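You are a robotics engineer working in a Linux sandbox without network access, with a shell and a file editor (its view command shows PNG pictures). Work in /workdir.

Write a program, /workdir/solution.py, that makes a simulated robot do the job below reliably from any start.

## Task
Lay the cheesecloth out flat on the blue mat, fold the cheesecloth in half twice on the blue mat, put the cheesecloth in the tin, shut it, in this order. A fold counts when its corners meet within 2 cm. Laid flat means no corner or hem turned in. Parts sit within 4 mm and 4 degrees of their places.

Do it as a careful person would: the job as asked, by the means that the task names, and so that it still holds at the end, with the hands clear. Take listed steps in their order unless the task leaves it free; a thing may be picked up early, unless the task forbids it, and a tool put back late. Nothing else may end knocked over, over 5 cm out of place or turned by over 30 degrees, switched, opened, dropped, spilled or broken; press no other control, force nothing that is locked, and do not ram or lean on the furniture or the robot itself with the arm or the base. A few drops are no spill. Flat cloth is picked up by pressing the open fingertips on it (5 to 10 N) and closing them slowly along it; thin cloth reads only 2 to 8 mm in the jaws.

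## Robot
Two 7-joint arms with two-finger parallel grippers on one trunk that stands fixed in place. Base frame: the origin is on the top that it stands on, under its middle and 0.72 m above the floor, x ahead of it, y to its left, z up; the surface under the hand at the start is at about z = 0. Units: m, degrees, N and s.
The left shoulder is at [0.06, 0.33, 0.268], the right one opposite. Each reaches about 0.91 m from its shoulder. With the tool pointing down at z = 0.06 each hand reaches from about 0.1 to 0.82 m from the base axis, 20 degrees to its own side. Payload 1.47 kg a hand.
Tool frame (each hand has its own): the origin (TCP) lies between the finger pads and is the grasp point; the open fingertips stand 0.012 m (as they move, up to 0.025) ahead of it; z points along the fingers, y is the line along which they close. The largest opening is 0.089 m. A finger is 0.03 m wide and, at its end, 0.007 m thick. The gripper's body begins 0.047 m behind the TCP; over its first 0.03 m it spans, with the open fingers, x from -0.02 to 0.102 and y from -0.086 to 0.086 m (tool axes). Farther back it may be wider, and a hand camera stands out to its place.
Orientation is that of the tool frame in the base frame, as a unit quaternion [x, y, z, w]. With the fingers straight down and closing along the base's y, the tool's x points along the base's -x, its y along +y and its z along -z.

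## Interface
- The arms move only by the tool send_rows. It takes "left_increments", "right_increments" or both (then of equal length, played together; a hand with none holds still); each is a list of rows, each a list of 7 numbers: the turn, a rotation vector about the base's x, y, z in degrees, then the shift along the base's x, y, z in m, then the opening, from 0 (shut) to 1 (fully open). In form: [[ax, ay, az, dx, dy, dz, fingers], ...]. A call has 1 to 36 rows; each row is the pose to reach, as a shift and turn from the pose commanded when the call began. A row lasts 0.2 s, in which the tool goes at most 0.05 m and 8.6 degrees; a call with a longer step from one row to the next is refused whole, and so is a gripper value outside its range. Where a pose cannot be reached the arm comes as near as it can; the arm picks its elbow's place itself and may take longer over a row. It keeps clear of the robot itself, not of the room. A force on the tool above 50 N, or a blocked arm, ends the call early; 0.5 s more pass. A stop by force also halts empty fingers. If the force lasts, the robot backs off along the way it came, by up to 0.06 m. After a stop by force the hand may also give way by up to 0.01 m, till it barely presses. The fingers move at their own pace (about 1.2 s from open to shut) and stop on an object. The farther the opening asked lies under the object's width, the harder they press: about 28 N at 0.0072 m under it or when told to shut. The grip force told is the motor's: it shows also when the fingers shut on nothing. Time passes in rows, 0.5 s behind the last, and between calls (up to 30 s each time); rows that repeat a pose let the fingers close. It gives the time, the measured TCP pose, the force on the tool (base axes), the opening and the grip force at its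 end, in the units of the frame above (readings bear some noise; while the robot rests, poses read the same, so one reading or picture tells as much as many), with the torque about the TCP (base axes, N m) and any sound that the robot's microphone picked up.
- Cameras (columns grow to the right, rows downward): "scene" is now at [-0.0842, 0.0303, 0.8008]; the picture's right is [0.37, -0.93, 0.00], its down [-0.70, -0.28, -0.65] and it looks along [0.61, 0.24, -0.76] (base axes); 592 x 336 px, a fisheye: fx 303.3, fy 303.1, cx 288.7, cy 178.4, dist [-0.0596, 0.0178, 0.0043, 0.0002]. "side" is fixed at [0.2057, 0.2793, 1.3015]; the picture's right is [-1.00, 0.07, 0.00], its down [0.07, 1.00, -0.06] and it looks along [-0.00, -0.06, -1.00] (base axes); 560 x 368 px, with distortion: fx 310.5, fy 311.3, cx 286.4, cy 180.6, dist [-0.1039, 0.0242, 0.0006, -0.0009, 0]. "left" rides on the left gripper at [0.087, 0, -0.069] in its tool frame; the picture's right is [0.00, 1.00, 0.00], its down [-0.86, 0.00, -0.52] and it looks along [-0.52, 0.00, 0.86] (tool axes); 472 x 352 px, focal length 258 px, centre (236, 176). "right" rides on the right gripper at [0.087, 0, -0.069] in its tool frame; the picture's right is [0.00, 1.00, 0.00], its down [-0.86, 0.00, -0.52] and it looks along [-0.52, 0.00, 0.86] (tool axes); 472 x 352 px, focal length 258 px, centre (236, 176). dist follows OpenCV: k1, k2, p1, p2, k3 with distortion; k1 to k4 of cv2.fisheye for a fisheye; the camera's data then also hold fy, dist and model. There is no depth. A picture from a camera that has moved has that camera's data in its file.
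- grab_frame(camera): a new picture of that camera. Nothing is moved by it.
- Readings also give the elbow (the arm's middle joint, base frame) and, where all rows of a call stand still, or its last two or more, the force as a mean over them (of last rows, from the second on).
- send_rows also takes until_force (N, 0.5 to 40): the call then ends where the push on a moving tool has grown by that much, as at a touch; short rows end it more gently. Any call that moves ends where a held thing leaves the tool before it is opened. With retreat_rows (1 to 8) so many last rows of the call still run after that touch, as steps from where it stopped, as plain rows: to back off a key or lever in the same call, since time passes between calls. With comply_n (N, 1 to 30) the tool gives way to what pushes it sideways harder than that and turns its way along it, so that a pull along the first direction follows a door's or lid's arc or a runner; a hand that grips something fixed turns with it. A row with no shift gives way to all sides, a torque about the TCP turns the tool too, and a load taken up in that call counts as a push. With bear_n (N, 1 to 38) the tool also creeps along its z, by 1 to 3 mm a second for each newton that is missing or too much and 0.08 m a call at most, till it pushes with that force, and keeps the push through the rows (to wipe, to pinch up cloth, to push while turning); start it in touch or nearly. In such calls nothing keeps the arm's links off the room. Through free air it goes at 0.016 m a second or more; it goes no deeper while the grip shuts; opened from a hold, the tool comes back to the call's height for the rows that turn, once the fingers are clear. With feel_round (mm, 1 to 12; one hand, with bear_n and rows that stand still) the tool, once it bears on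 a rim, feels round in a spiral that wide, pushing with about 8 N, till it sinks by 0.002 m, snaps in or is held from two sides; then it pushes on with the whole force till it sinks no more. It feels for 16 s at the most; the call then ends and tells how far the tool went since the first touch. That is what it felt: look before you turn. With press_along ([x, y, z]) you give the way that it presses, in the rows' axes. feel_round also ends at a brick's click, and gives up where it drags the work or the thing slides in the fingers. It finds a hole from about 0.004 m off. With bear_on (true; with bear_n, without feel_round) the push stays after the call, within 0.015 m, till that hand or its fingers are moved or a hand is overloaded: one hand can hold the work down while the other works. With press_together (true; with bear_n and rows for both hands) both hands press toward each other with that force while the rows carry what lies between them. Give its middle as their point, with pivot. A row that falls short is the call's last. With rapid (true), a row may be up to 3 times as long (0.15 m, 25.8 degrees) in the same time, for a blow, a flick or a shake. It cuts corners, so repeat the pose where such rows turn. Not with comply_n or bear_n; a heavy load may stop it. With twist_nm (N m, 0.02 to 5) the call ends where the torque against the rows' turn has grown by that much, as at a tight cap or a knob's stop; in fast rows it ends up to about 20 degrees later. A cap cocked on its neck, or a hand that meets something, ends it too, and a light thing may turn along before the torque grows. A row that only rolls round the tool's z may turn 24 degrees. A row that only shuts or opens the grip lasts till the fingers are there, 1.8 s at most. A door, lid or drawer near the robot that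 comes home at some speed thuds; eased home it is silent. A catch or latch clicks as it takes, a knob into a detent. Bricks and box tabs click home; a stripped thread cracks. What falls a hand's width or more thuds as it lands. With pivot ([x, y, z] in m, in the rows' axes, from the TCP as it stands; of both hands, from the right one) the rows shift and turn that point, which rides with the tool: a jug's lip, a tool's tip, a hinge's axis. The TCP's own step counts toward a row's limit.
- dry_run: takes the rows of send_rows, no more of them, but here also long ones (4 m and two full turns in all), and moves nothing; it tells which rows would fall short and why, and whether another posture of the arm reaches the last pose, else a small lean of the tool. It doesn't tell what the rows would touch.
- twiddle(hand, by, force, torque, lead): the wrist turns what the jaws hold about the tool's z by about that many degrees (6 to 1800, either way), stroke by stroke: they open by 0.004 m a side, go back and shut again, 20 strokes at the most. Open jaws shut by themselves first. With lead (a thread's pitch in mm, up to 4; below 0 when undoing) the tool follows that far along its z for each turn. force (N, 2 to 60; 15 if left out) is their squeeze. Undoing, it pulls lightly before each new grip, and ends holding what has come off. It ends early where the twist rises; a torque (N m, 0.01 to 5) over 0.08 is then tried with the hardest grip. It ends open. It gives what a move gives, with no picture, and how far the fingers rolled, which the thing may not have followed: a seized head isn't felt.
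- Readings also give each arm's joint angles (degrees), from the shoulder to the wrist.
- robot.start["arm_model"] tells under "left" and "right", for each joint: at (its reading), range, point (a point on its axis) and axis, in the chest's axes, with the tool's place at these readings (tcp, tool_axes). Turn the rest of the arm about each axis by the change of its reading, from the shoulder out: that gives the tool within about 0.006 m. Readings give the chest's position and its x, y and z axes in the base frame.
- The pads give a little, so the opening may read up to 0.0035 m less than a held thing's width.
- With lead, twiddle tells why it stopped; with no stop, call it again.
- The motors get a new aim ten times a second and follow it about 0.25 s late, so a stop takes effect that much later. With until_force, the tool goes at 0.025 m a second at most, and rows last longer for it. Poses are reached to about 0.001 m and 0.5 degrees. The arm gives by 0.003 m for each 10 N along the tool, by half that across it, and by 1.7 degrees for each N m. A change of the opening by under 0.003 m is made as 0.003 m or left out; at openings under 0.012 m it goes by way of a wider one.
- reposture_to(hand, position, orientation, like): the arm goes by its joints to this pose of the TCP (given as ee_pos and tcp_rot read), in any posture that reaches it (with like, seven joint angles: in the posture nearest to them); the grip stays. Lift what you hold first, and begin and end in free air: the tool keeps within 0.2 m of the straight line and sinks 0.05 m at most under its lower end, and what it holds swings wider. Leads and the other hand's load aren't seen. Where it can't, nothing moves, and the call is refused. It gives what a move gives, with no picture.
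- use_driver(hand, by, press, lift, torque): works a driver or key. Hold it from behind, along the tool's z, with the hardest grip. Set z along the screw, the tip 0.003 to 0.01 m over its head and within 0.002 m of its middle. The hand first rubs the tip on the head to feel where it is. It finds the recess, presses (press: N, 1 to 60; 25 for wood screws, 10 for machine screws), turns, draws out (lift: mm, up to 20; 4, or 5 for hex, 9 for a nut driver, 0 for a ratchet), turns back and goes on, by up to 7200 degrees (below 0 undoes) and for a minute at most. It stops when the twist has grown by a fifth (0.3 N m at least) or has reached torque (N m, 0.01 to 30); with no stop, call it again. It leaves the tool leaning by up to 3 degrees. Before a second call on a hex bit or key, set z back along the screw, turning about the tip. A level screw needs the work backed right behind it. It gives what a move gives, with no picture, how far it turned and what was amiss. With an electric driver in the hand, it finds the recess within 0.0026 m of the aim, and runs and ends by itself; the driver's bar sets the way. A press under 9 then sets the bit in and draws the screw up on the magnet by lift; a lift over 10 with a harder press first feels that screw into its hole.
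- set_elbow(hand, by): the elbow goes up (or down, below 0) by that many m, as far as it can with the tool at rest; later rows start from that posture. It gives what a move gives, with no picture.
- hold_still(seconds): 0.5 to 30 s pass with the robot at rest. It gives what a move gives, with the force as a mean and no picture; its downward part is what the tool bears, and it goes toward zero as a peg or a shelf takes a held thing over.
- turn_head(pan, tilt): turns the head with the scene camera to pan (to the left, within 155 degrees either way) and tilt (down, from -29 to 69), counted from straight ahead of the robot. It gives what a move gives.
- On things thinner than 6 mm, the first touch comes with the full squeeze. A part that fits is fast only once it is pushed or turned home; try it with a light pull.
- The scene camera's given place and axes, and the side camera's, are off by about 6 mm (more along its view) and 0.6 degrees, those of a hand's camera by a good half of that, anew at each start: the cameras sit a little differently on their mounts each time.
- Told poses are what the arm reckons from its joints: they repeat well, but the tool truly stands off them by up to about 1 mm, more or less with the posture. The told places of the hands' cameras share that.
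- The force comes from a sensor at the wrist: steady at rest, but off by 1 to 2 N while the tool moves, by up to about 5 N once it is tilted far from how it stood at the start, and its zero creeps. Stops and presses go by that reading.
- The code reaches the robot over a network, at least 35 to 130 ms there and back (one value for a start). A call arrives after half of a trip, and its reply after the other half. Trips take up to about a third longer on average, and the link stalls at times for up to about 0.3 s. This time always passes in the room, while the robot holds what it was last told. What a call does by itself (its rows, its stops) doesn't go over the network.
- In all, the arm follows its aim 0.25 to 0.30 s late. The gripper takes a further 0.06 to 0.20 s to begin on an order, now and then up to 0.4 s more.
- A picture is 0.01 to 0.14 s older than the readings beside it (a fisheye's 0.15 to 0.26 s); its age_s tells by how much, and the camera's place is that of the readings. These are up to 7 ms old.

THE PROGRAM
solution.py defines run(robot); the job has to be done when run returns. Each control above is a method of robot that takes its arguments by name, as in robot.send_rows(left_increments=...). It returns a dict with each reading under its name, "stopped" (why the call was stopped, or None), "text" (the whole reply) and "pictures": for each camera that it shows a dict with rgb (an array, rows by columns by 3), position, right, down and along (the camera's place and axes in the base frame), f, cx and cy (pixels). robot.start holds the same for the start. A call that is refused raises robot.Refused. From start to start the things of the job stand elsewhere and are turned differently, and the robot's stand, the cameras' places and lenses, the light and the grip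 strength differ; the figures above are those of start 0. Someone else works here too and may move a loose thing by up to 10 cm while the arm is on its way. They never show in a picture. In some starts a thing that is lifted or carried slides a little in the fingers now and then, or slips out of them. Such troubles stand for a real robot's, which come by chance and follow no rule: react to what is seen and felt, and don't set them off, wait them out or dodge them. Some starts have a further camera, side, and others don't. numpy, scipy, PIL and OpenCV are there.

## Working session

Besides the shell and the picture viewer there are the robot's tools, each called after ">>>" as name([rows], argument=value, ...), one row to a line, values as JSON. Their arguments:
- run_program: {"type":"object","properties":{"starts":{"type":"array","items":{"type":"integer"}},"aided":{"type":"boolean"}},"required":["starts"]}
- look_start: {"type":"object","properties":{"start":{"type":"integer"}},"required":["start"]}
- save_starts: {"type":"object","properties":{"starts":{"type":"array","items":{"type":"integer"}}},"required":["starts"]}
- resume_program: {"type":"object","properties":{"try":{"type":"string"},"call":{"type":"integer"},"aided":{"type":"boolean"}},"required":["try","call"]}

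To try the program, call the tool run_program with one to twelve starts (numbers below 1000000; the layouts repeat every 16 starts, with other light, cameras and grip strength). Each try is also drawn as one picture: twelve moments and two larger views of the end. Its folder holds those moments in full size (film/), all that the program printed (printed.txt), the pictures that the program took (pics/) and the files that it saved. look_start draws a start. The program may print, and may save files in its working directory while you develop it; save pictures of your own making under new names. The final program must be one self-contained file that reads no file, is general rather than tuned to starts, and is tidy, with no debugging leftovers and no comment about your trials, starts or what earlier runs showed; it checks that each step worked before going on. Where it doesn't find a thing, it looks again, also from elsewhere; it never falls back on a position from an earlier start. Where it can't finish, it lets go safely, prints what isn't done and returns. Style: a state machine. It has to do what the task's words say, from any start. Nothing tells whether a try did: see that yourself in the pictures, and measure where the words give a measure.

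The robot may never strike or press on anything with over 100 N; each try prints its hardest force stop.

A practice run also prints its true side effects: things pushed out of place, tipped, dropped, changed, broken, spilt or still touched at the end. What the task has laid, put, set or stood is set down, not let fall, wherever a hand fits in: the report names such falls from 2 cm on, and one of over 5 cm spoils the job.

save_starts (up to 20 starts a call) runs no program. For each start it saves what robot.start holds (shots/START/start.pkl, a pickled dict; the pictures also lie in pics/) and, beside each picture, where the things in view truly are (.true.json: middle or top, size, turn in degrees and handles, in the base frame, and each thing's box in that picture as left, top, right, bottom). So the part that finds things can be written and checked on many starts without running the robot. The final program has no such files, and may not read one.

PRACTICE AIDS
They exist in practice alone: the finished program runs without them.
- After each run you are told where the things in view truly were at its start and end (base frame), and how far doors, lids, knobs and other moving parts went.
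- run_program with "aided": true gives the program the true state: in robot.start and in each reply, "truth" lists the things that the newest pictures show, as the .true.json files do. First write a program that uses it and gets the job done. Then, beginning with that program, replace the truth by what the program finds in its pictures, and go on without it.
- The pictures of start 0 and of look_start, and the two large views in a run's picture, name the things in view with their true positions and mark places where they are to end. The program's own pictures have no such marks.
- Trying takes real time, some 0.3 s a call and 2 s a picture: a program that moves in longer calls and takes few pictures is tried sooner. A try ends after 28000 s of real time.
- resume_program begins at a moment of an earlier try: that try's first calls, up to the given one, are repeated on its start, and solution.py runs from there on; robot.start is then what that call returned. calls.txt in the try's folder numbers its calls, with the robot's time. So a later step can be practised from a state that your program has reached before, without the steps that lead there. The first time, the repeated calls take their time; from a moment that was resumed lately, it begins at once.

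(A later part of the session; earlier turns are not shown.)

```bash
cd /workdir; cat src/c_see.py
```

```text
# ---------------------------------------------------------------- seeing

CLOTH_BLUE, METAL_BLUE = 0.2, 0.36          # how much bluer than the wood they are


def project(camera, points):
    """Where points of the base frame fall in the picture of a hand's camera."""
    offset = np.asarray(points, float) - camera['position']
    depth = np.maximum(offset @ camera['along'], 1e-6)
    return np.stack([camera['cx'] - 0.5 + camera['f'] * (offset @ camera['right']) / depth,
                     camera['cy'] - 0.5 + camera['f'] * (offset @ camera['down']) / depth], -1)


def on_level(camera, pixels, level):
    """Where the rays through pixels meet a level."""
    rays = np.c_[(pixels + 0.5 - [camera['cx'], camera['cy']]) / camera['f'], np.ones(len(pixels))] \
        @ np.array([camera['right'], camera['down'], camera['along']])
    eye = np.asarray(camera['position'])
    return eye[:2] + rays[:, :2] * ((level - eye[2]) / rays[:, 2])[:, None]


def remounted(camera, error):
    """The camera's data, corrected by a shift and a turn in its own axes."""
    axes = np.array([camera['right'], camera['down'], camera['along']]).T
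    right, down, along = (axes @ Rotation.from_rotvec(error[3:]).as_matrix()).T
    return {**camera, 'position': camera['position'] + axes @ error[:3], 'right': right, 'down': down, 'along': along}


def blueness(rgb):
    """A measure of hue that shade does not change: least on wood, more on cloth and metal, most on the mat."""
    logs = np.log(cv2.GaussianBlur(rgb.astype(np.float32), (0, 0), 0.7) + 4)
    return logs[..., 2] - 0.5 * (logs[..., 0] + logs[..., 1])


def disc(radius):
    return cv2.getStructuringElement(cv2.MORPH_ELLIPSE, (2 * radius + 1, 2 * radius + 1))


def opened(mask, radius):
    return cv2.morphologyEx(mask.astype(np.uint8), cv2.MORPH_OPEN, disc(radius)) > 0


def grown(mask, radius):
    return cv2.dilate(mask.astype(np.uint8), disc(radius)) > 0


def largest(mask):
    labels, count = ndimage.label(mask)
    return labels == 1 + np.bincount(labels.ravel())[1:].argmax() if count else mask


def unhidden(camera):
    """The pixels that show neither the hand's own fingers nor the feet of the arms and the head."""
    value = camera['rgb'].max(2)
    free = np.zeros(value.shape, np.uint8)
    free[2:-2, 2:-2] = 1
    dark = value < 0.42 * np.percentile(value, 75)
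    dark[:205] = False
    labels, _ = ndimage.label(opened(dark, 2))
    free[grown(np.isin(labels, np.setdiff1d(labels[-12:], [0])), 4)] = 0
    ring = np.array([unit(a) for a in range(0, 360, 20)])
    posts = [(SHOULDER[h], radius, top) for h in HANDS for radius, top in ((0.066, 0.012), (0.05, 0.2))]
    for middle, radius, top in posts + [(np.array([-0.01, 0.0]), 0.075, 0.12)]:
        points = np.array([[*(middle + radius * d), z] for d in ring for z in (0, top)])
        points = points[(points - camera['position']) @ camera['along'] > 0.02]
        if len(points) > 2:
            cv2.fillConvexPoly(free, cv2.convexHull(project(camera, points).round().astype(np.int32)), 0)
    return free


class TopView:
    """A picture redrawn as from straight above on one level, in cells of 1 mm: rows run along x, columns along y.
    Its blueness is counted from that of the wood."""
    CELL = 0.001

    def __init__(self, camera, wood, level, low, high, edge_x=np.inf):
        self.origin = np.array(low, float)
        self.x, self.y = np.meshgrid(*(np.arange(a, b, self.CELL) for a, b in zip(low, high)), indexing='ij')
        self.pixels = project(camera, np.stack([self.x, self.y, np.full_like(self.x, level)], -1)).astype(np.float32)
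        eye = camera['position']
        on_table = eye[0] + (self.x - eye[0]) * eye[2] / (eye[2] - level) < edge_x
        self.seen = (self.warp(unhidden(camera).astype(np.float32)) > 0.99) & on_table
        blue = blueness(camera['rgb']) - wood
        glaring_cloth = (camera['rgb'][..., 0] > 244) & (blue < min(METAL_BLUE, -wood) - 0.03)
        self.blue = self.warp(np.where(glaring_cloth, np.minimum(blue, CLOTH_BLUE), blue))
        self.light = self.warp(np.log(cv2.GaussianBlur(camera['rgb'].astype(np.float32).mean(2), (0, 0), 0.8) + 4))

    def offsets(self, place, yaw):
        """How far each cell lies from a place, along a heading and to the left of it."""
        return [(self.x - place[0]) * way[0] + (self.y - place[1]) * way[1] for way in (unit(yaw), unit(yaw + 90))]

    def warp(self, image):
        return cv2.remap(image, self.pixels[..., 0], self.pixels[..., 1], cv2.INTER_LINEAR)

    def place(self, cells):
        return self.origin + np.asarray(cells, float)[..., ::-1] * self.CELL

    def cell(self, places):
        return ((np.asarray(places) - self.origin) / self.CELL)[..., ::-1]

    def sample(self, image, places):
        cells = self.cell(places)
        return ndimage.map_coordinates(image.astype(np.float32), [cells[..., 1], cells[..., 0]], order=1)

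    def outline(self, mask):
        """The edge of a mask as points 1 mm apart, anticlockwise."""
        contours = cv2.findContours(mask.astype(np.uint8), cv2.RETR_EXTERNAL, cv2.CHAIN_APPROX_NONE)[0]
        points = ndimage.gaussian_filter1d(self.place(max(contours, key=len)[:, 0]), 1.2, axis=0, mode='wrap')
        if cross(points, np.roll(points, -1, 0)).sum() < 0:
            points = points[::-1]
        points = np.vstack([points, points[:1]])
        along = np.r_[0, np.cumsum(np.linalg.norm(np.diff(points, axis=0), axis=1))]
        steps = np.arange(0, along[-1], self.CELL)
        return np.stack([np.interp(steps, along, points[:, k]) for k in (0, 1)], 1)


@dataclass
class Box:
    """A rectangle seen from above; its length runs along its yaw."""
    middle: np.ndarray
    yaw: float
    length: float
    width: float
    top: float = 0.0

    def corner_toward(self, way):
        axes = unit(self.yaw) * self.length / 2, unit(self.yaw + 90) * self.width / 2
        return self.middle + sum(axis * np.sign(axis @ way) for axis in axes)


def blobs(view, mask):
    """The smallest box round each part of a mask."""
    for contour in cv2.findContours(mask.astype(np.uint8), cv2.RETR_EXTERNAL, cv2.CHAIN_APPROX_SIMPLE)[0]:
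        a, b, c, _ = view.place(cv2.boxPoints(cv2.minAreaRect(contour)))
        short, long = sorted((b - a, c - b), key=length)
        yield Box((a + c) / 2, heading(long), length(long), length(short))


def fit_line(points):
    middle = points.mean(0)
    way = np.linalg.svd(points - middle, full_matrices=False)[2][0]
    return middle, way if way @ (points[-1] - points[0]) > 0 else -way


def meet(a, b):
    return a[0] + a[1] * cross(b[0] - a[0], b[1]) / cross(a[1], b[1])


@dataclass
class Corner:
    """A corner of the cloth's outline. Its hems run from the tip; the second lies anticlockwise of the first."""
    tip: np.ndarray
    hems: tuple
    runs: tuple = (0.0, 0.0)        # how far each hem stays straight
    score: float = 0.0              # near 1 for a true corner that lies flat, less for the end of a fold

    @property
    def angle(self):
        return math.degrees(math.atan2(cross(*self.hems), self.hems[0] @ self.hems[1]))

    @property
    def out(self):
        return -direction(self.hems[0] + self.hems[1])


def straight_run(points):
    """How many of the points lie on a line from the first on."""
    count = 10
    while count < len(points):
        middle, way = fit_line(points[:count + 2])
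        if np.abs(cross(points[:count + 2] - middle, way)).max() > 0.0012 + 0.00002 * count:
            break
        count += 2 + count // 20
    return count


class Cloth:
    """The cloth in one view: its outline and the corners of that."""

    def __init__(self, view, mask):
        self.view, self.mask, self.edge = view, mask, view.outline(mask)
        self.area = mask.sum() * view.CELL ** 2
        self.middle = np.array([view.x[mask].mean(), view.y[mask].mean()])
        self.in_sight = view.sample(ndimage.distance_transform_edt(view.seen) * view.CELL, self.edge) > 0.005
        self.corners = sorted(self.find_corners(), key=lambda corner: -corner.score)

    @classmethod
    def find(cls, view, bluest=0.45):
        """The largest patch of the cloth's hue; bluest is where it ends against a bluer ground."""
        core = largest(opened((view.blue > 0.13) & (view.blue < 0.255) & view.seen, 4))
        if core.sum() < 2500:
            return None
        labels, _ = ndimage.label(opened((view.blue > 0.10) & (view.blue < bluest) & view.seen, 2) & grown(core, 12))
        return cls(view, ndimage.binary_fill_holes(labels == np.bincount(labels[core]).argmax()))

    def box(self):
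        return max(blobs(self.view, self.mask), key=lambda box: box.length)

    def crease(self):
        """The length of the longest dark line well inside the outline: the edge of a layer that lies awry."""
        light = self.view.light
        dip = cv2.medianBlur(((light - 3) * 80).clip(0, 255).astype(np.uint8), 21) / 80 + 3 - light
        inner = ndimage.distance_transform_edt(self.mask & self.view.seen) * self.view.CELL > 0.024
        return max((line.length for line in blobs(self.view, grown((dip > 0.07) & inner, 1))), default=0.0)

    def bluntness(self):
        """How far the outline stays from the corners of its box, at the most."""
        box = self.box()
        return max(np.linalg.norm(self.edge - box.corner_toward(unit(box.yaw + turn)), axis=1).min() for turn in range(45, 360, 90))

    def rim(self, place, out):
        """Where the outline ends, going out along the line through a place."""
        ahead = self.edge[np.abs(cross(self.edge - place, out)) < 0.015]
        if not len(ahead):
            raise Setback('the cloth is not where it was')
        return place + out * ((ahead - place) @ out).max()

    def by_corner(self, place, end, side, inset):
        """On the end of the cloth that is at a place, the point that far in from one side."""
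        return self.rim(self.rim(place - 0.03 * end, side) - inset * side, end)

    def tip_toward(self, way):
        return self.edge[np.argmax(self.edge @ way)]

    def find_corners(self):
        edge, count = self.edge, len(self.edge)
        before, after = edge - np.roll(edge, 9, 0), np.roll(edge, -9, 0) - edge
        bend = np.degrees(np.arctan2(cross(before, after), (before * after).sum(1)))
        for i in np.flatnonzero((bend > 38) & (bend == ndimage.maximum_filter1d(bend, 19, mode='wrap')) & self.in_sight):
            sides = [edge[(i + sign * np.arange(4, min(420, count // 2))) % count] for sign in (1, -1)]
            runs = [straight_run(side) for side in sides]
            lines = [fit_line(side[:min(run, 36)]) for side, run in zip(sides, runs)]
            corner = Corner(edge[i], (lines[0][1], lines[1][1]), tuple((run + 4) * 0.001 for run in runs))
            if 25 < corner.angle < 140:
                corner.tip = meet(*lines)
                blunt = np.linalg.norm(edge - corner.tip, axis=1).min()
                corner.score = min(1, min(corner.runs) / 0.035) \
                    * math.exp(-((corner.angle - 90) / 18) ** 2 - (max(0, blunt - 0.0025) / 0.002) ** 2)
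                yield corner

    def corner_toward(self, way, reach=0.025):
        """The best corner at the cloth's far end in a direction; where there is none, one made up at that end."""
        end = self.tip_toward(way)
        there = [c for c in self.corners if (end - c.tip) @ way < reach and c.score > 0.08]
        return there[0] if there else Corner(end, (unit(heading(way) + 135), unit(heading(way) - 135)))


def mat_rim(camera):
    """The pixels, to a fraction, at which the mat borders on the table, and the blueness of that wood."""
    blue, free = blueness(camera['rgb']), unhidden(camera) > 0
    core = largest(opened((blue > 0.28) & free, 2))
    around = grown(core, 10) & ~grown(core, 6) & free
    if core.sum() < 4000 or not around.any():
        return np.zeros((0, 2)), 0.0
    wood = float(np.median(blue[around & (blue < np.percentile(blue[around], 15) + 0.09)]))
    mat = ndimage.binary_fill_holes((blue > (wood + np.median(blue[core])) / 2) & grown(core, 3))
    bare = (np.abs(blue - wood) < 0.1) & free
    rim = mat & grown(~mat, 1) & ~grown(opened(~(bare | grown(mat, 4)), 1) | ~free, 6)
    contrast = cv2.GaussianBlur(camera['rgb'][..., 2].astype(np.float32) - camera['rgb'][..., 0], (0, 0), 1.0)
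    sides = [cv2.blur(contrast * m, (17, 17))[rim] / cv2.blur(m.astype(np.float32), (17, 17))[rim].clip(1e-3)
             for m in (~grown(~mat, 3), bare & ~grown(mat, 3))]
    slope = np.stack(np.gradient(contrast)[::-1], -1)[rim]
    steps = ((sides[0] + sides[1]) / 2 - contrast[rim]) / (slope ** 2).sum(1).clip(1.0)
    return np.argwhere(rim)[:, ::-1] + slope * steps[:, None], wood


def fit_mat(sightings, low, high):
    """From the mat's rim as one camera saw it from several sides: the mat's extent and the error of that camera's mount."""
    def misses(x):
        found = [x[4:] / MOUNT_PLAY]
        for camera, pixels in sightings:
            true = remounted(camera, x[4:])
            gaps = []
            for side in range(4):
                facing = (true['position'][side % 2] - x[side]) * (1 if side > 1 else -1) > 0
                gaps.append(on_level(true, pixels[::3], 0.0 if facing else MAT_TOP)[:, side % 2] - x[side])
            found.append(np.take_along_axis(np.array(gaps), np.abs(gaps).argmin(0)[None], 0)[0] / 0.002)
        return np.concatenate(found)

    x = optimize.least_squares(misses, np.r_[low, high, np.zeros(6)], loss='cauchy', f_scale=2, x_scale=0.003).x
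    return x[:2], x[2:4], x[4:]


def fit_metal(view, guess):
    """Fits a square to the outline of a metal thing against the wood; None unless most of its sides show."""
    square = guess
    for reach in (0.02, 0.007):
        offsets, points, sides = np.arange(reach, -reach, -0.0005), [], []
        for side in range(4):
            out, along = unit(square.yaw + 90 * side), unit(square.yaw + 90 * side + 90)
            for share in np.linspace(-0.42, 0.42, 25):
                line = square.middle + along * square.length * share + out * (square.length / 2 + offsets[:, None])
                blue, seen = view.sample(view.blue, line), view.sample(view.seen, line) > 0.99
                steps = np.flatnonzero((blue[:-1] < 0.15) & (blue[1:] >= 0.15))
                steps = [i for i in steps if i >= 6 and seen[i - 6:i + 6].all() and blue[i - 6] < 0.08]
                if steps:
                    points.append(line[min(steps, key=lambda i: abs(offsets[i]))])
                    sides.append(side)
        if (np.bincount(sides, minlength=4) >= 6).sum() < 3:
            return None
        points, sides = np.array(points), np.array(sides)

        def misses(x):
            angles = np.radians(x[2] + 90 * sides)
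            return ((points - x[:2]) * np.c_[np.cos(angles), np.sin(angles)]).sum(1) - x[3] / 2

        fit = optimize.least_squares(misses, [*square.middle, square.yaw, square.length], loss='cauchy', f_scale=0.001,
                                     x_scale=[1, 1, 500, 1])
        square = Box(fit.x[:2], fit.x[2], fit.x[3], fit.x[3])
    return square if (np.abs(fit.fun) < 0.002).sum() > 40 else None


class Scene:
    """Finds the things of the job with the hands' cameras."""

    def __init__(self, body):
        self.body = body
        self.mount = {hand: np.zeros(6) for hand in HANDS}
        self.wood = {}
        self.mat_low = self.mat_high = self.edge_x = None

    def camera(self, hand):
        return remounted(self.body.picture(hand), self.mount[hand])

    def look(self, hand, point, height, yaws=None):
        self.body.go(hand, self.body.view_pose(hand, np.asarray(point, float), height, yaws))
        return self.camera(hand)

    def find_mat(self):
        for point in ((0.32, 0.15), (0.35, 0.28), (0.35, -0.05), (0.22, 0.12)):
            camera = self.look('right', point, 0.45, [-180, -135])
            rim, wood = mat_rim(camera)
            if len(rim) > 100:
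                low, high = np.percentile(on_level(camera, rim, MAT_TOP), [1, 99], axis=0)
                if (high - low).min() > CLOTH_SIDE:
                    self.mat_low, self.mat_high = low, high
                    return camera, rim, wood
        raise Setback('the mat is not in sight')

    def calibrate(self, hand, first=None):
        """Looks at the mat from several sides, which tells how the camera truly sits on its hand."""
        self.mount[hand] = np.zeros(6)
        if first is None:
            camera = self.look(hand, (self.mat_low + self.mat_high) / 2 + [0.06, 0], 0.42, [-180])
            first = camera, *mat_rim(camera)
        sightings, self.wood[hand] = [first[:2]], first[2]
        corner = np.array([self.mat_high[0], self.mat_low[1]])
        for offset, yaw in (((-0.04, 0.03), -100), ((-0.02, 0.11), -180), ((-0.04, 0.03), -260)):
            camera = self.look(hand, corner + offset, 0.21, [yaw])
            sightings.append((camera, mat_rim(camera)[0]))
        if min(len(rim) for _, rim in sightings) < 60:
            raise Setback('the rim of the mat is not in sight')
        low, high, error = fit_mat(sightings, self.mat_low, self.mat_high)
        if np.abs(error / MOUNT_PLAY).max() > 5:
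            raise Setback('the pictures of the mat do not agree')
        self.mount[hand] = error
        return low, high

    def find_table_edge(self, camera):
        view = TopView(camera, self.wood['right'], 0.0, [self.mat_high[0] + 0.008, self.mat_low[1]], self.mat_high + [0.1, 0])
        wooden = ((np.abs(view.blue) < 0.1) & view.seen).sum(1) > 0.5 * view.seen.sum(1)
        self.edge_x = view.x[np.argmin(np.r_[wooden[:-1], False]), 0]

    def view(self, hand, camera, level, low, high):
        return TopView(camera, self.wood[hand], level, low, high, self.edge_x - 0.002)

    def cloth(self, hand, camera, level=MAT_TOP + 0.001):
        """The cloth, if it shows on the mat or to the right of it."""
        return Cloth.find(self.view(hand, camera, level, (0.0, self.mat_low[1] - 0.42), (self.edge_x, self.mat_high[1] + 0.03)))

    def cloth_in_tin(self, camera, tin):
        view = self.view('left', camera, 0.012, tin.middle - 0.16, tin.middle + 0.16)
        view.seen &= np.abs(view.offsets(tin.middle, tin.yaw)).max(0) < TIN_SIDE / 2 - 0.014
        return Cloth.find(view, 0.26)

    def cloth_beyond(self, camera, place, out):
        """Whether cloth lies on the mat from a place outward."""
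        view = self.view('left', camera, MAT_TOP + 0.001, place - 0.07, place + 0.07)
        along, across = view.offsets(place, heading(out))
        cloth = opened((view.blue > 0.1) & (view.blue < 0.3) & view.seen, 3)
        return (cloth & (along > -0.015) & (along < 0.04) & (np.abs(across) < 0.03)).sum() > 300

    def shelf_view(self, camera, level):
        """The table to the left of the mat."""
        return self.view('left', camera, level, (-0.25, self.mat_high[1] - 0.2), (self.edge_x, self.mat_high[1] + 0.55))

    def search(self, name, points, spot):
        """Looks over the points in turn till spot finds a thing, then measures it from straight above."""
        for point in points:
            for _ in range(3):
                try:
                    camera = self.look('left', point, 0.38, [-90, -135, -180, -45, -225])
                except Setback:
                    break
                rough, exact = spot(camera)
                if rough is None:
                    break
                if exact is not None and length(exact.middle - point) < 0.04:
                    return exact
                point = (exact or rough).middle
        raise Setback(f'the {name} is not in sight')

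    def spot_tin(self, camera):
        view = self.shelf_view(camera, TIN_RIM)
        metal = ndimage.binary_fill_holes((view.blue > 0.15) & view.seen)
        bars = [bar.middle for bar in self.bars(view)]
        boxes = [box for box in blobs(view, opened(metal & ~grown(view.blue > 0.55, 3), 6))
                 if 0.1 < box.width and box.length < 0.26 and all(length(bar - box.middle) > 0.1 for bar in bars)]
        if not boxes:
            return None, None
        rough = max(boxes, key=lambda box: box.width)
        return rough, self.measure_tin(view, rough)

    @staticmethod
    def measure_tin(view, rough):
        tin = fit_metal(view, Box(rough.middle, wrap(rough.yaw, 90), TIN_SIDE, TIN_SIDE))
        return tin if tin and abs(tin.length - TIN_SIDE) < 0.007 else None

    def follow_tin(self, camera, last):
        """The tin in a picture that shows it in part, sought from its last place outward."""
        view, steps = self.shelf_view(camera, TIN_RIM), np.arange(-4, 5) * 0.025
        for shift in sorted((np.array([x, y]) for x in steps for y in steps), key=length):
            tin = self.measure_tin(view, replace(last, middle=last.middle + shift))
            if tin:
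                return tin
        return None

    @staticmethod
    def bars(view):
        """Blue patches as small as the lid's handle."""
        return [box for box in blobs(view, opened((view.blue > 0.6) & view.seen, 2))
                if 0.06 < box.length < 0.11 and 0.008 < box.width < 0.04]

    def spot_lid(self, camera):
        """The lid, with its yaw along its handle; its height follows from how large it looks."""
        bars = self.bars(self.shelf_view(camera, LID_TOP + 0.012))
        if not bars:
            return None, None
        for level in (LID_TOP, LID_SHUT):
            bar = (self.bars(self.shelf_view(camera, level + 0.012)) or bars)[0]
            lid = fit_metal(self.shelf_view(camera, level), Box(bar.middle, bar.yaw, LID_SIDE, LID_SIDE))
            if lid:
                eye, scale = camera['position'], (LID_SIDE + 0.001) / lid.length
                top = eye[2] + (level - eye[2]) * scale
                if abs(top - level) < 0.02:
                    return bar, Box(eye[:2] + (lid.middle - eye[:2]) * scale, lid.yaw, LID_SIDE, LID_SIDE, top)
        return bars[0], None

    def beside_mat(self, *offsets):
        return [np.array([self.mat_high[0], self.mat_high[1]]) + offset for offset in offsets]

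    def find_tin(self, last=None):
        points = self.beside_mat((-0.12, 0.15), (-0.15, 0.3), (-0.3, 0.22))
        return self.search('tin', ([last.middle] if last else []) + points, self.spot_tin)

    def find_lid(self, last=None):
        points = self.beside_mat((-0.42, 0.22), (-0.3, 0.32), (-0.12, 0.15), (-0.1, 0.32), (-0.15, -0.05))
        return self.search('lid', ([last.middle] if last else []) + points, self.spot_lid)
```

```bash
cd /workdir; sed -n 1,330p src/d_job.py
```

```text
# ---------------------------------------------------------------- handling cloth

PINCH = 0.45            # the opening from which flat cloth is pinched up
PINCH_AT = 0.032        # the middle of a pinch at a corner, along the hem that the jaws close along ...
PINCH_IN = 0.012        # ... and in from that hem
DIAGONAL_SPAN = 0.338   # the least distance of hands that hold opposite corners taut
HEM_SPAN = 0.207        # that of hands at the two ends of a hem
STRIP_TAKE = 0.04       # how much of the strip's end the jaws take in ...
STRIP_SKEW = 0          # ... and by how many degrees the left ones close askew
PACKET_TAKE = 0.045     # how much of the packet's corner they take in
SIDES = {'left': 1, 'right': -1}


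@dataclass
class Spot:
    """Where to pinch: the place, the way in which the jaws close, the yaw that suits best,
    the heading in which the cloth leaves the hand, and whether that is surely at a corner."""
    place: np.ndarray
    way: np.ndarray
    suits: float
    leaves: float
    cornered: bool = False

    @classmethod
    def at_corner(cls, corner, hem, along=PINCH_AT):
        """A pinch that closes along the corner's first (0) or second (1) hem."""
        way = corner.hems[hem]
        return cls(corner.tip + way * along + corner.hems[1 - hem] * PINCH_IN, way,
                   heading(way) + (90 if hem else -90), heading(-corner.out), corner.score > 0.5)


class Fingers:
    """Takes hold of cloth, carries it and lets it go."""

    def __init__(self, body, scene):
        self.body, self.scene = body, scene
        self.twist = {}         # for a hand that holds cloth: its yaw less the heading in which the cloth leaves it ...
        self.cornered = {}      # ... and whether it surely holds a corner

    def holds(self, hand):
        return self.body.grip[hand] == 0 and self.body.gap(hand) > 0.0012

    def check_hold(self, hands):
        for hand in hands:
            if not self.holds(hand):
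                raise Setback(f'the {hand} hand holds no cloth')

    @staticmethod
    def jaw_yaw(hand, place, way, suits):
        yaws = [wrist_yaw(hand, place, heading(way) + turn) for turn in (90, -90)]
        return min((y for y in yaws if abs(y - azimuth(hand, place) + 180) < 165), key=lambda y: abs(wrap(y - suits)))

    @staticmethod
    def on_edge(pose):
        """Where the tool leans across its jaws, it is the lower edges of the fingertips that are to stand on their place."""
        across = pose.lean @ unit(pose.yaw)
        return pose.moved(0.014 * np.sign(round(across)) * np.r_[unit(pose.yaw), math.sin(math.radians(across))])

    def pinch_pose(self, hand, spot):
        yaw = self.jaw_yaw(hand, spot.place, spot.way, spot.suits)
        return self.on_edge(self.body.eased(hand, [*spot.place, MAT_TOP + 0.004], yaw, unit(yaw), spare=0.4))

    def rub(self, ways, start, end, force, tilt=lambda opening: 0):
        """Bears on the cloth with the fingertips and changes their opening slowly. For each hand, ways points to the finger
        that stays in place, if one does; tilt gives, for an opening, how many degrees the tool is to lean that way."""
        openings = np.linspace(start, end, max(4, round(abs(end - start) * 18)) + 1)
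        openings = [start, start, *(o for o in openings if not 0 < o < 0.14), end]
        rows = {}
        for hand, way in ways.items():
            here = self.body.pose(hand)
            rows[hand] = [Pose.tips_at(here.tips + np.r_[way * (start - o) * JAW / 2, 0], here.yaw, here.lean + way * (tilt(o) - tilt(start)))
                          for o in openings]
        self.body.play(rows, dict.fromkeys(ways, np.array(openings)), bear_n=force)

    def pinch(self, spots):
        """Pinches up one layer at each hand's spot; tells whether all hands hold."""
        body = self.body
        poses = {hand: self.pinch_pose(hand, spot) for hand, spot in spots.items()}
        for hand, spot in spots.items():
            self.twist[hand], self.cornered[hand] = poses[hand].yaw - spot.leaves, spot.cornered
        body.hover(poses, PINCH)
        body.move(poses, speed=0.12)
        self.rub(dict.fromkeys(poses, np.zeros(2)), PINCH, 0.0, 7)
        body.move({hand: pose.moved(0.025 * UP) for hand, pose in poses.items()})
        return all(map(self.holds, poses))

    def scoop(self, spots, layers, take, leans=None):
        """Takes all layers by their edge: one fingertip pins them, the other slides along the mat and pushes the edge up to it.
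        The spots lie on that edge; the left hand's camera checks them once more. Gives the hands' poses."""
        body, scene, wide = self.body, self.scene, (take + 0.006) / JAW

        def tilt(opening):
            """What keeps one fingertip on the mat while the other stands on the layers."""
            return math.degrees(math.atan2(0.0011 * layers, max(opening * JAW, 0.008) + 0.005))

        def astride(hand, edge):
            spot = spots[hand]
            yaw, lean = self.jaw_yaw(hand, edge, spot.way, spot.suits), tilt(wide) * spot.way + (leans or {}).get(hand, 0)
            return self.on_edge(Pose.tips_at([*(edge + spot.way * (take - wide * JAW / 2)), MAT_TOP + 0.007], yaw, lean))

        body.hover({hand: astride(hand, spot.place) for hand, spot in spots.items()}, wide)
        cloth, first = scene.cloth('left', scene.camera('left')), spots['left']
        shift = cloth and cloth.rim(first.place, -first.way) - first.place
        if cloth is None or length(shift) > 0.012:
            raise Setback('the cloth is not where it was')
        poses = {hand: astride(hand, spot.place + shift) for hand, spot in spots.items()}
        body.move({hand: [pose.moved(0.03 * UP), pose] for hand, pose in poses.items()}, speed=0.1)
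        self.rub({hand: spot.way for hand, spot in spots.items()}, wide, 0.0, 14, tilt)
        for opening in (0.22, 0.3, 0.4):
            jammed = {hand: spot.way for hand, spot in spots.items() if body.gap(hand) > 0.0075}
            if jammed:
                self.rub(jammed, 0.0, opening, 14, tilt)
                self.rub(jammed, opening, 0.0, 14, tilt)
        return {hand: body.pose(hand) for hand in spots}

    def check_layers(self, scooped, way):
        """Lifts a scooped edge a little. Where a layer stays behind on the mat, it lays the others back on that."""
        def lifted(inward, up):
            return {hand: pose.moved(np.r_[inward * way, up]) for hand, pose in scooped.items()}

        self.body.move({hand: [lifted(0.005, 0.02)[hand], lifted(0.04, 0.055)[hand]] for hand in scooped}, speed=0.1)
        if all(map(self.holds, scooped)) and not self.scene.cloth_beyond(self.scene.camera('left'), scooped['left'].tips[:2], -way):
            return
        self.body.move({hand: [lifted(0.0, 0.02)[hand], lifted(0.0, 0.006)[hand]] for hand in scooped}, speed=0.06)
        self.unscoop(scooped, -way)
        raise Setback('a layer was missed')

    def unscoop(self, hands, outward, opening=0.45):
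        """Lets a scooped edge go: the inner finger stays, and the outer one makes room for the edge to spring back."""
        shares, rows = np.array([0.25, 0.5, 0.75, 1, 1, 1]), {}
        for hand in hands:
            here = self.body.pose(hand)
            shift = np.r_[outward, abs(math.sin(math.radians(here.lean @ outward)))] * opening * JAW / 2
            rows[hand] = [here.moved(shift * share) for share in shares]
        self.body.play(rows, dict.fromkeys(hands, shares * opening))

    def press(self, hand, pose):
        """Sets the fingertips on a curled edge and keeps pressing on it."""
        body = self.body
        body.move({hand: [body.pose(hand).moved(0.03 * UP), pose.moved(0.03 * UP), pose]}, speed=0.1)
        body.play({hand: [pose] * 6}, bear_n=8, bear_on=True)

    def yaw_for(self, hand, leaves, *places):
        """The yaw at which the cloth leaves a hand with that heading, as far as the wrist allows at all the places."""
        bearings = [azimuth(hand, place) for place in places]
        low, high = max(bearings) - 335, min(bearings) - 25
        return float(np.clip((low + high) / 2 + wrap(leaves + self.twist[hand] - (low + high) / 2), low, high))

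    def abreast(self, x, y, z, span, yaws, way=None):
        """Poses for both hands, side by side."""
        return {h: self.body.eased(h, [x, y + sign * span / 2, z], yaws[h], way) for h, sign in SIDES.items()}

    def carry(self, *stages, **options):
        self.body.move({hand: [stage[hand] for stage in stages] for hand in stages[0]}, may_lean=True, **options)
        self.check_hold(stages[0])

    def stretch(self, most):
        """Draws the hands apart till the cloth between them is taut; gives their distance."""
        body = self.body
        here = {hand: body.pose(hand) for hand in HANDS}
        way = direction(here['left'].tips - here['right'].tips)
        body.move({h: here[h].moved(sign * way * most / 2) for h, sign in SIDES.items()}, speed=0.025, may_lean=True, until_force=2.5)
        self.check_hold(HANDS)
        return length(body.pose('left').tips - body.pose('right').tips)

    def let_go(self, hands, opening=0.55, toward=(0, 0)):
        """Opens the jaws clear of the table. With toward, only the finger on that side moves."""
        body, rows = self.body, {}
        shares = np.array([0.25, 0.5, 0.75, 1, 1])
        for hand in hands:
            here = body.pose(hand)
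            shift = np.r_[toward, abs(here.rot.apply([0, 1, 0])[2]) * (1 + length(toward))] * opening * JAW / 2
            rows[hand] = [here.moved(shift * share) for share in shares]
        body.play(rows, dict.fromkeys(hands, shares * opening))
        body.withdraw(hands)


# ---------------------------------------------------------------- the job

HEAP, LAID, FOLDED_ONCE, FOLDED_TWICE, STOWED, SHUT = range(6)
STEPS = ('lay the cloth out flat', 'fold it once', 'fold it again', 'put it in the tin', 'shut the tin')


class Job:
    """The state machine: each state does one step and returns the next state."""
    MOST_SETBACKS = 14

    def __init__(self, robot):
        self.body = Body(robot)
        self.scene = Scene(self.body)
        self.fingers = Fingers(self.body, self.scene)
        self.stage = HEAP                   # how far the job has come, unless the next look shows otherwise
        self.surveyed = False
        self.cloth_at = self.cloth = self.tin = self.lid = self.lid_place = None
        self.lid_hold = None                # while the lid is held: the fingertips' height over it and the tool's lean
        self.holder = None                  # the hand from which the cloth hangs while it is drawn out
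        self.handovers = self.misses = 0

    def run(self):
        state, setbacks = self.survey, 0
        while state:
            try:
                state = state()
            except Setback as setback:
                print(f'{state.__name__}: {setback}')
                setbacks += 1
                state = self.recover if setbacks < self.MOST_SETBACKS else self.give_up

    # ---- looking

    def survey(self):
        """Finds the mat and the table's edge, and calibrates both cameras on the mat."""
        body, scene = self.body, self.scene
        body.park('left')
        first = scene.find_mat()
        body.elbow_limit = scene.mat_high[0] - 0.58
        scene.calibrate('right', first)
        scene.find_table_edge(remounted(first[0], scene.mount['right']))
        body.park('right')
        scene.mat_low, scene.mat_high = scene.calibrate('left')
        self.cloth_at = np.array([scene.edge_x - 0.2, scene.mat_low[1] - 0.17])
        self.surveyed = True
        return self.assess

    def see_cloth(self, hand, point, height, yaws=None):
        cloth = self.scene.cloth(hand, self.scene.look(hand, point, height, yaws))
        if cloth is None:
            raise Setback('the cloth is not in sight')
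        return cloth

    def find_cloth(self):
        """The whole cloth as seen from above, looking first where it was left."""
        scene = self.scene
        hand = 'right' if self.stage < FOLDED_ONCE else 'left'
        self.body.park(OTHER[hand])
        height = {HEAP: 0.36, LAID: 0.42, FOLDED_ONCE: 0.34, FOLDED_TWICE: 0.28}[self.stage]
        points = [self.cloth_at, (scene.mat_low + scene.mat_high) / 2, (scene.edge_x - 0.2, -0.15)]
        yaws = [-180, -135, -225] if self.stage == HEAP else [-180]
        for point in points:
            cloth = scene.cloth(hand, scene.look(hand, point, height, yaws))
            height += 0.03
            if cloth and not cloth.in_sight.all():
                cloth = scene.cloth(hand, scene.look(hand, cloth.middle, height, yaws))
            if cloth:
                return cloth
        return None

    def on_mat(self, cloth):
        return ((cloth.edge > self.scene.mat_low - 0.02) & (cloth.edge < self.scene.mat_high + 0.025)).all()

    def square_tips(self):
        """The cloth's near left, near right, far right and far left corners."""
        yaw = wrap(self.cloth.box().yaw, 90)
        return np.array([self.cloth.tip_toward(unit(yaw + turn)) for turn in (135, -135, -45, 45)])

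    def assess(self):
        """Checks the last step by the cloth's shape; a cloth that is not as it should be is laid out anew."""
        cloth = self.cloth = self.find_cloth()
        if cloth is None:
            return self.fetch_back
        self.cloth_at, box = cloth.middle, cloth.box()
        if self.on_mat(cloth) and cloth.area > 0.92 * box.length * box.width and cloth.crease() < 0.05:
            if self.stage == LAID and box.width > CLOTH_SIDE - 0.02 and abs(wrap(box.yaw, 90)) < 20 and cloth.bluntness() < 0.018:
                return self.fold_once
            if self.stage == FOLDED_ONCE and abs(box.length - CLOTH_SIDE) < 0.018 and -0.006 < box.width - CLOTH_SIDE / 2 < 0.017:
                return self.fold_twice
            if self.stage == FOLDED_TWICE and box.length < CLOTH_SIDE / 2 + 0.02 and box.width > CLOTH_SIDE / 2 - 0.012:
                return self.stow
        if self.stage != HEAP:
            self.stage = HEAP
            raise Setback('the cloth does not lie as it should')
        return self.take_heap

    # ---- laying out

    @staticmethod
    def corner_spot(hand, corner):
        """The right hand takes a corner at its tip. The left one takes it some way along a hem,
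        so that the cloth will fold a little off its diagonal."""
        if hand == 'right':
            return Spot.at_corner(corner, 1)
        return replace(Spot.at_corner(corner, 1, float(np.clip(corner.runs[1] - 0.03, PINCH_AT, 0.06))), suits=-160)

    def take_heap(self):
        """Takes hold of the heap, by a corner if one shows."""
        body, cloth = self.body, self.cloth
        hand = 'left' if cloth.middle[1] > 0.12 else 'right'
        corners = sorted(cloth.corners, key=lambda c: -c.score * min(sum(c.runs), 0.2) * length(c.tip - cloth.middle))
        spots = [self.corner_spot(hand, corner) for corner in corners if corner.score > 0.05]
        spots += [Spot((cloth.middle + 3 * cloth.tip_toward(unit(way))) / 4, unit(way), -180, way + 180) for way in (0, -90, 90, 180)]
        spots = [s for s in spots if self.within_reach(hand, s.place)]
        if not spots:
            raise Setback('the cloth lies out of reach')
        body.park(OTHER[hand])
        if not self.fingers.pinch({hand: spots[self.misses % len(spots)]}):
            self.misses += 1
            raise Setback('the heap was missed')
        self.holder, self.handovers, self.misses = hand, 0, 0
        return self.draw_out

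    def within_reach(self, hand, place):
        return (0.15 < place[0] < self.scene.edge_x - 0.012 and place[1] < self.scene.mat_high[1] - 0.02
                and 0.17 < length(place - SHOULDER[hand]) < 0.74 and length(place - SHOULDER[OTHER[hand]]) > 0.2)

    def draw_out(self):
        """Lets the cloth hang from one hand and draws it out on the table; its farthest corner trails behind."""
        body, fingers, hand = self.body, self.fingers, self.holder
        x, side = float(np.clip(self.scene.edge_x - 0.15, 0.32, 0.38)), SIDES[hand]
        end = self.scene.mat_low[1] + (0.32 if hand == 'left' else -0.28)
        start = end - 0.48 * side
        here, yaw = body.pose(hand), fingers.yaw_for(hand, -90 * side, (x, start), (x, end))
        top = body.eased(hand, [x, start, 0.36], yaw)
        between = here.tips * 0.6 + top.tips * 0.4
        rising = body.eased(hand, [*between[:2], min(between[2] + 0.08, 0.35)], (here.yaw + yaw) / 2)
        fingers.carry({hand: rising}, {hand: top}, wait=2)
        fingers.carry(*({hand: body.eased(hand, [x, y, z], yaw)} for y, z in ((start + 0.33 * side, 0.05), (end, 0.025))), speed=0.18)
        return self.take_trailing_corner

    def take_second(self, hand, point, yaws, choose):
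        """Looks, and pinches the spot that choose picks; tries again where the fingers come up empty."""
        for _ in range(3):
            spot = choose(self.see_cloth(hand, point, 0.3, yaws))
            self.fingers.check_hold([OTHER[hand]])
            if self.fingers.pinch({hand: spot}):
                return
            self.body.withdraw([hand])
        raise Setback('the corner was missed')
```

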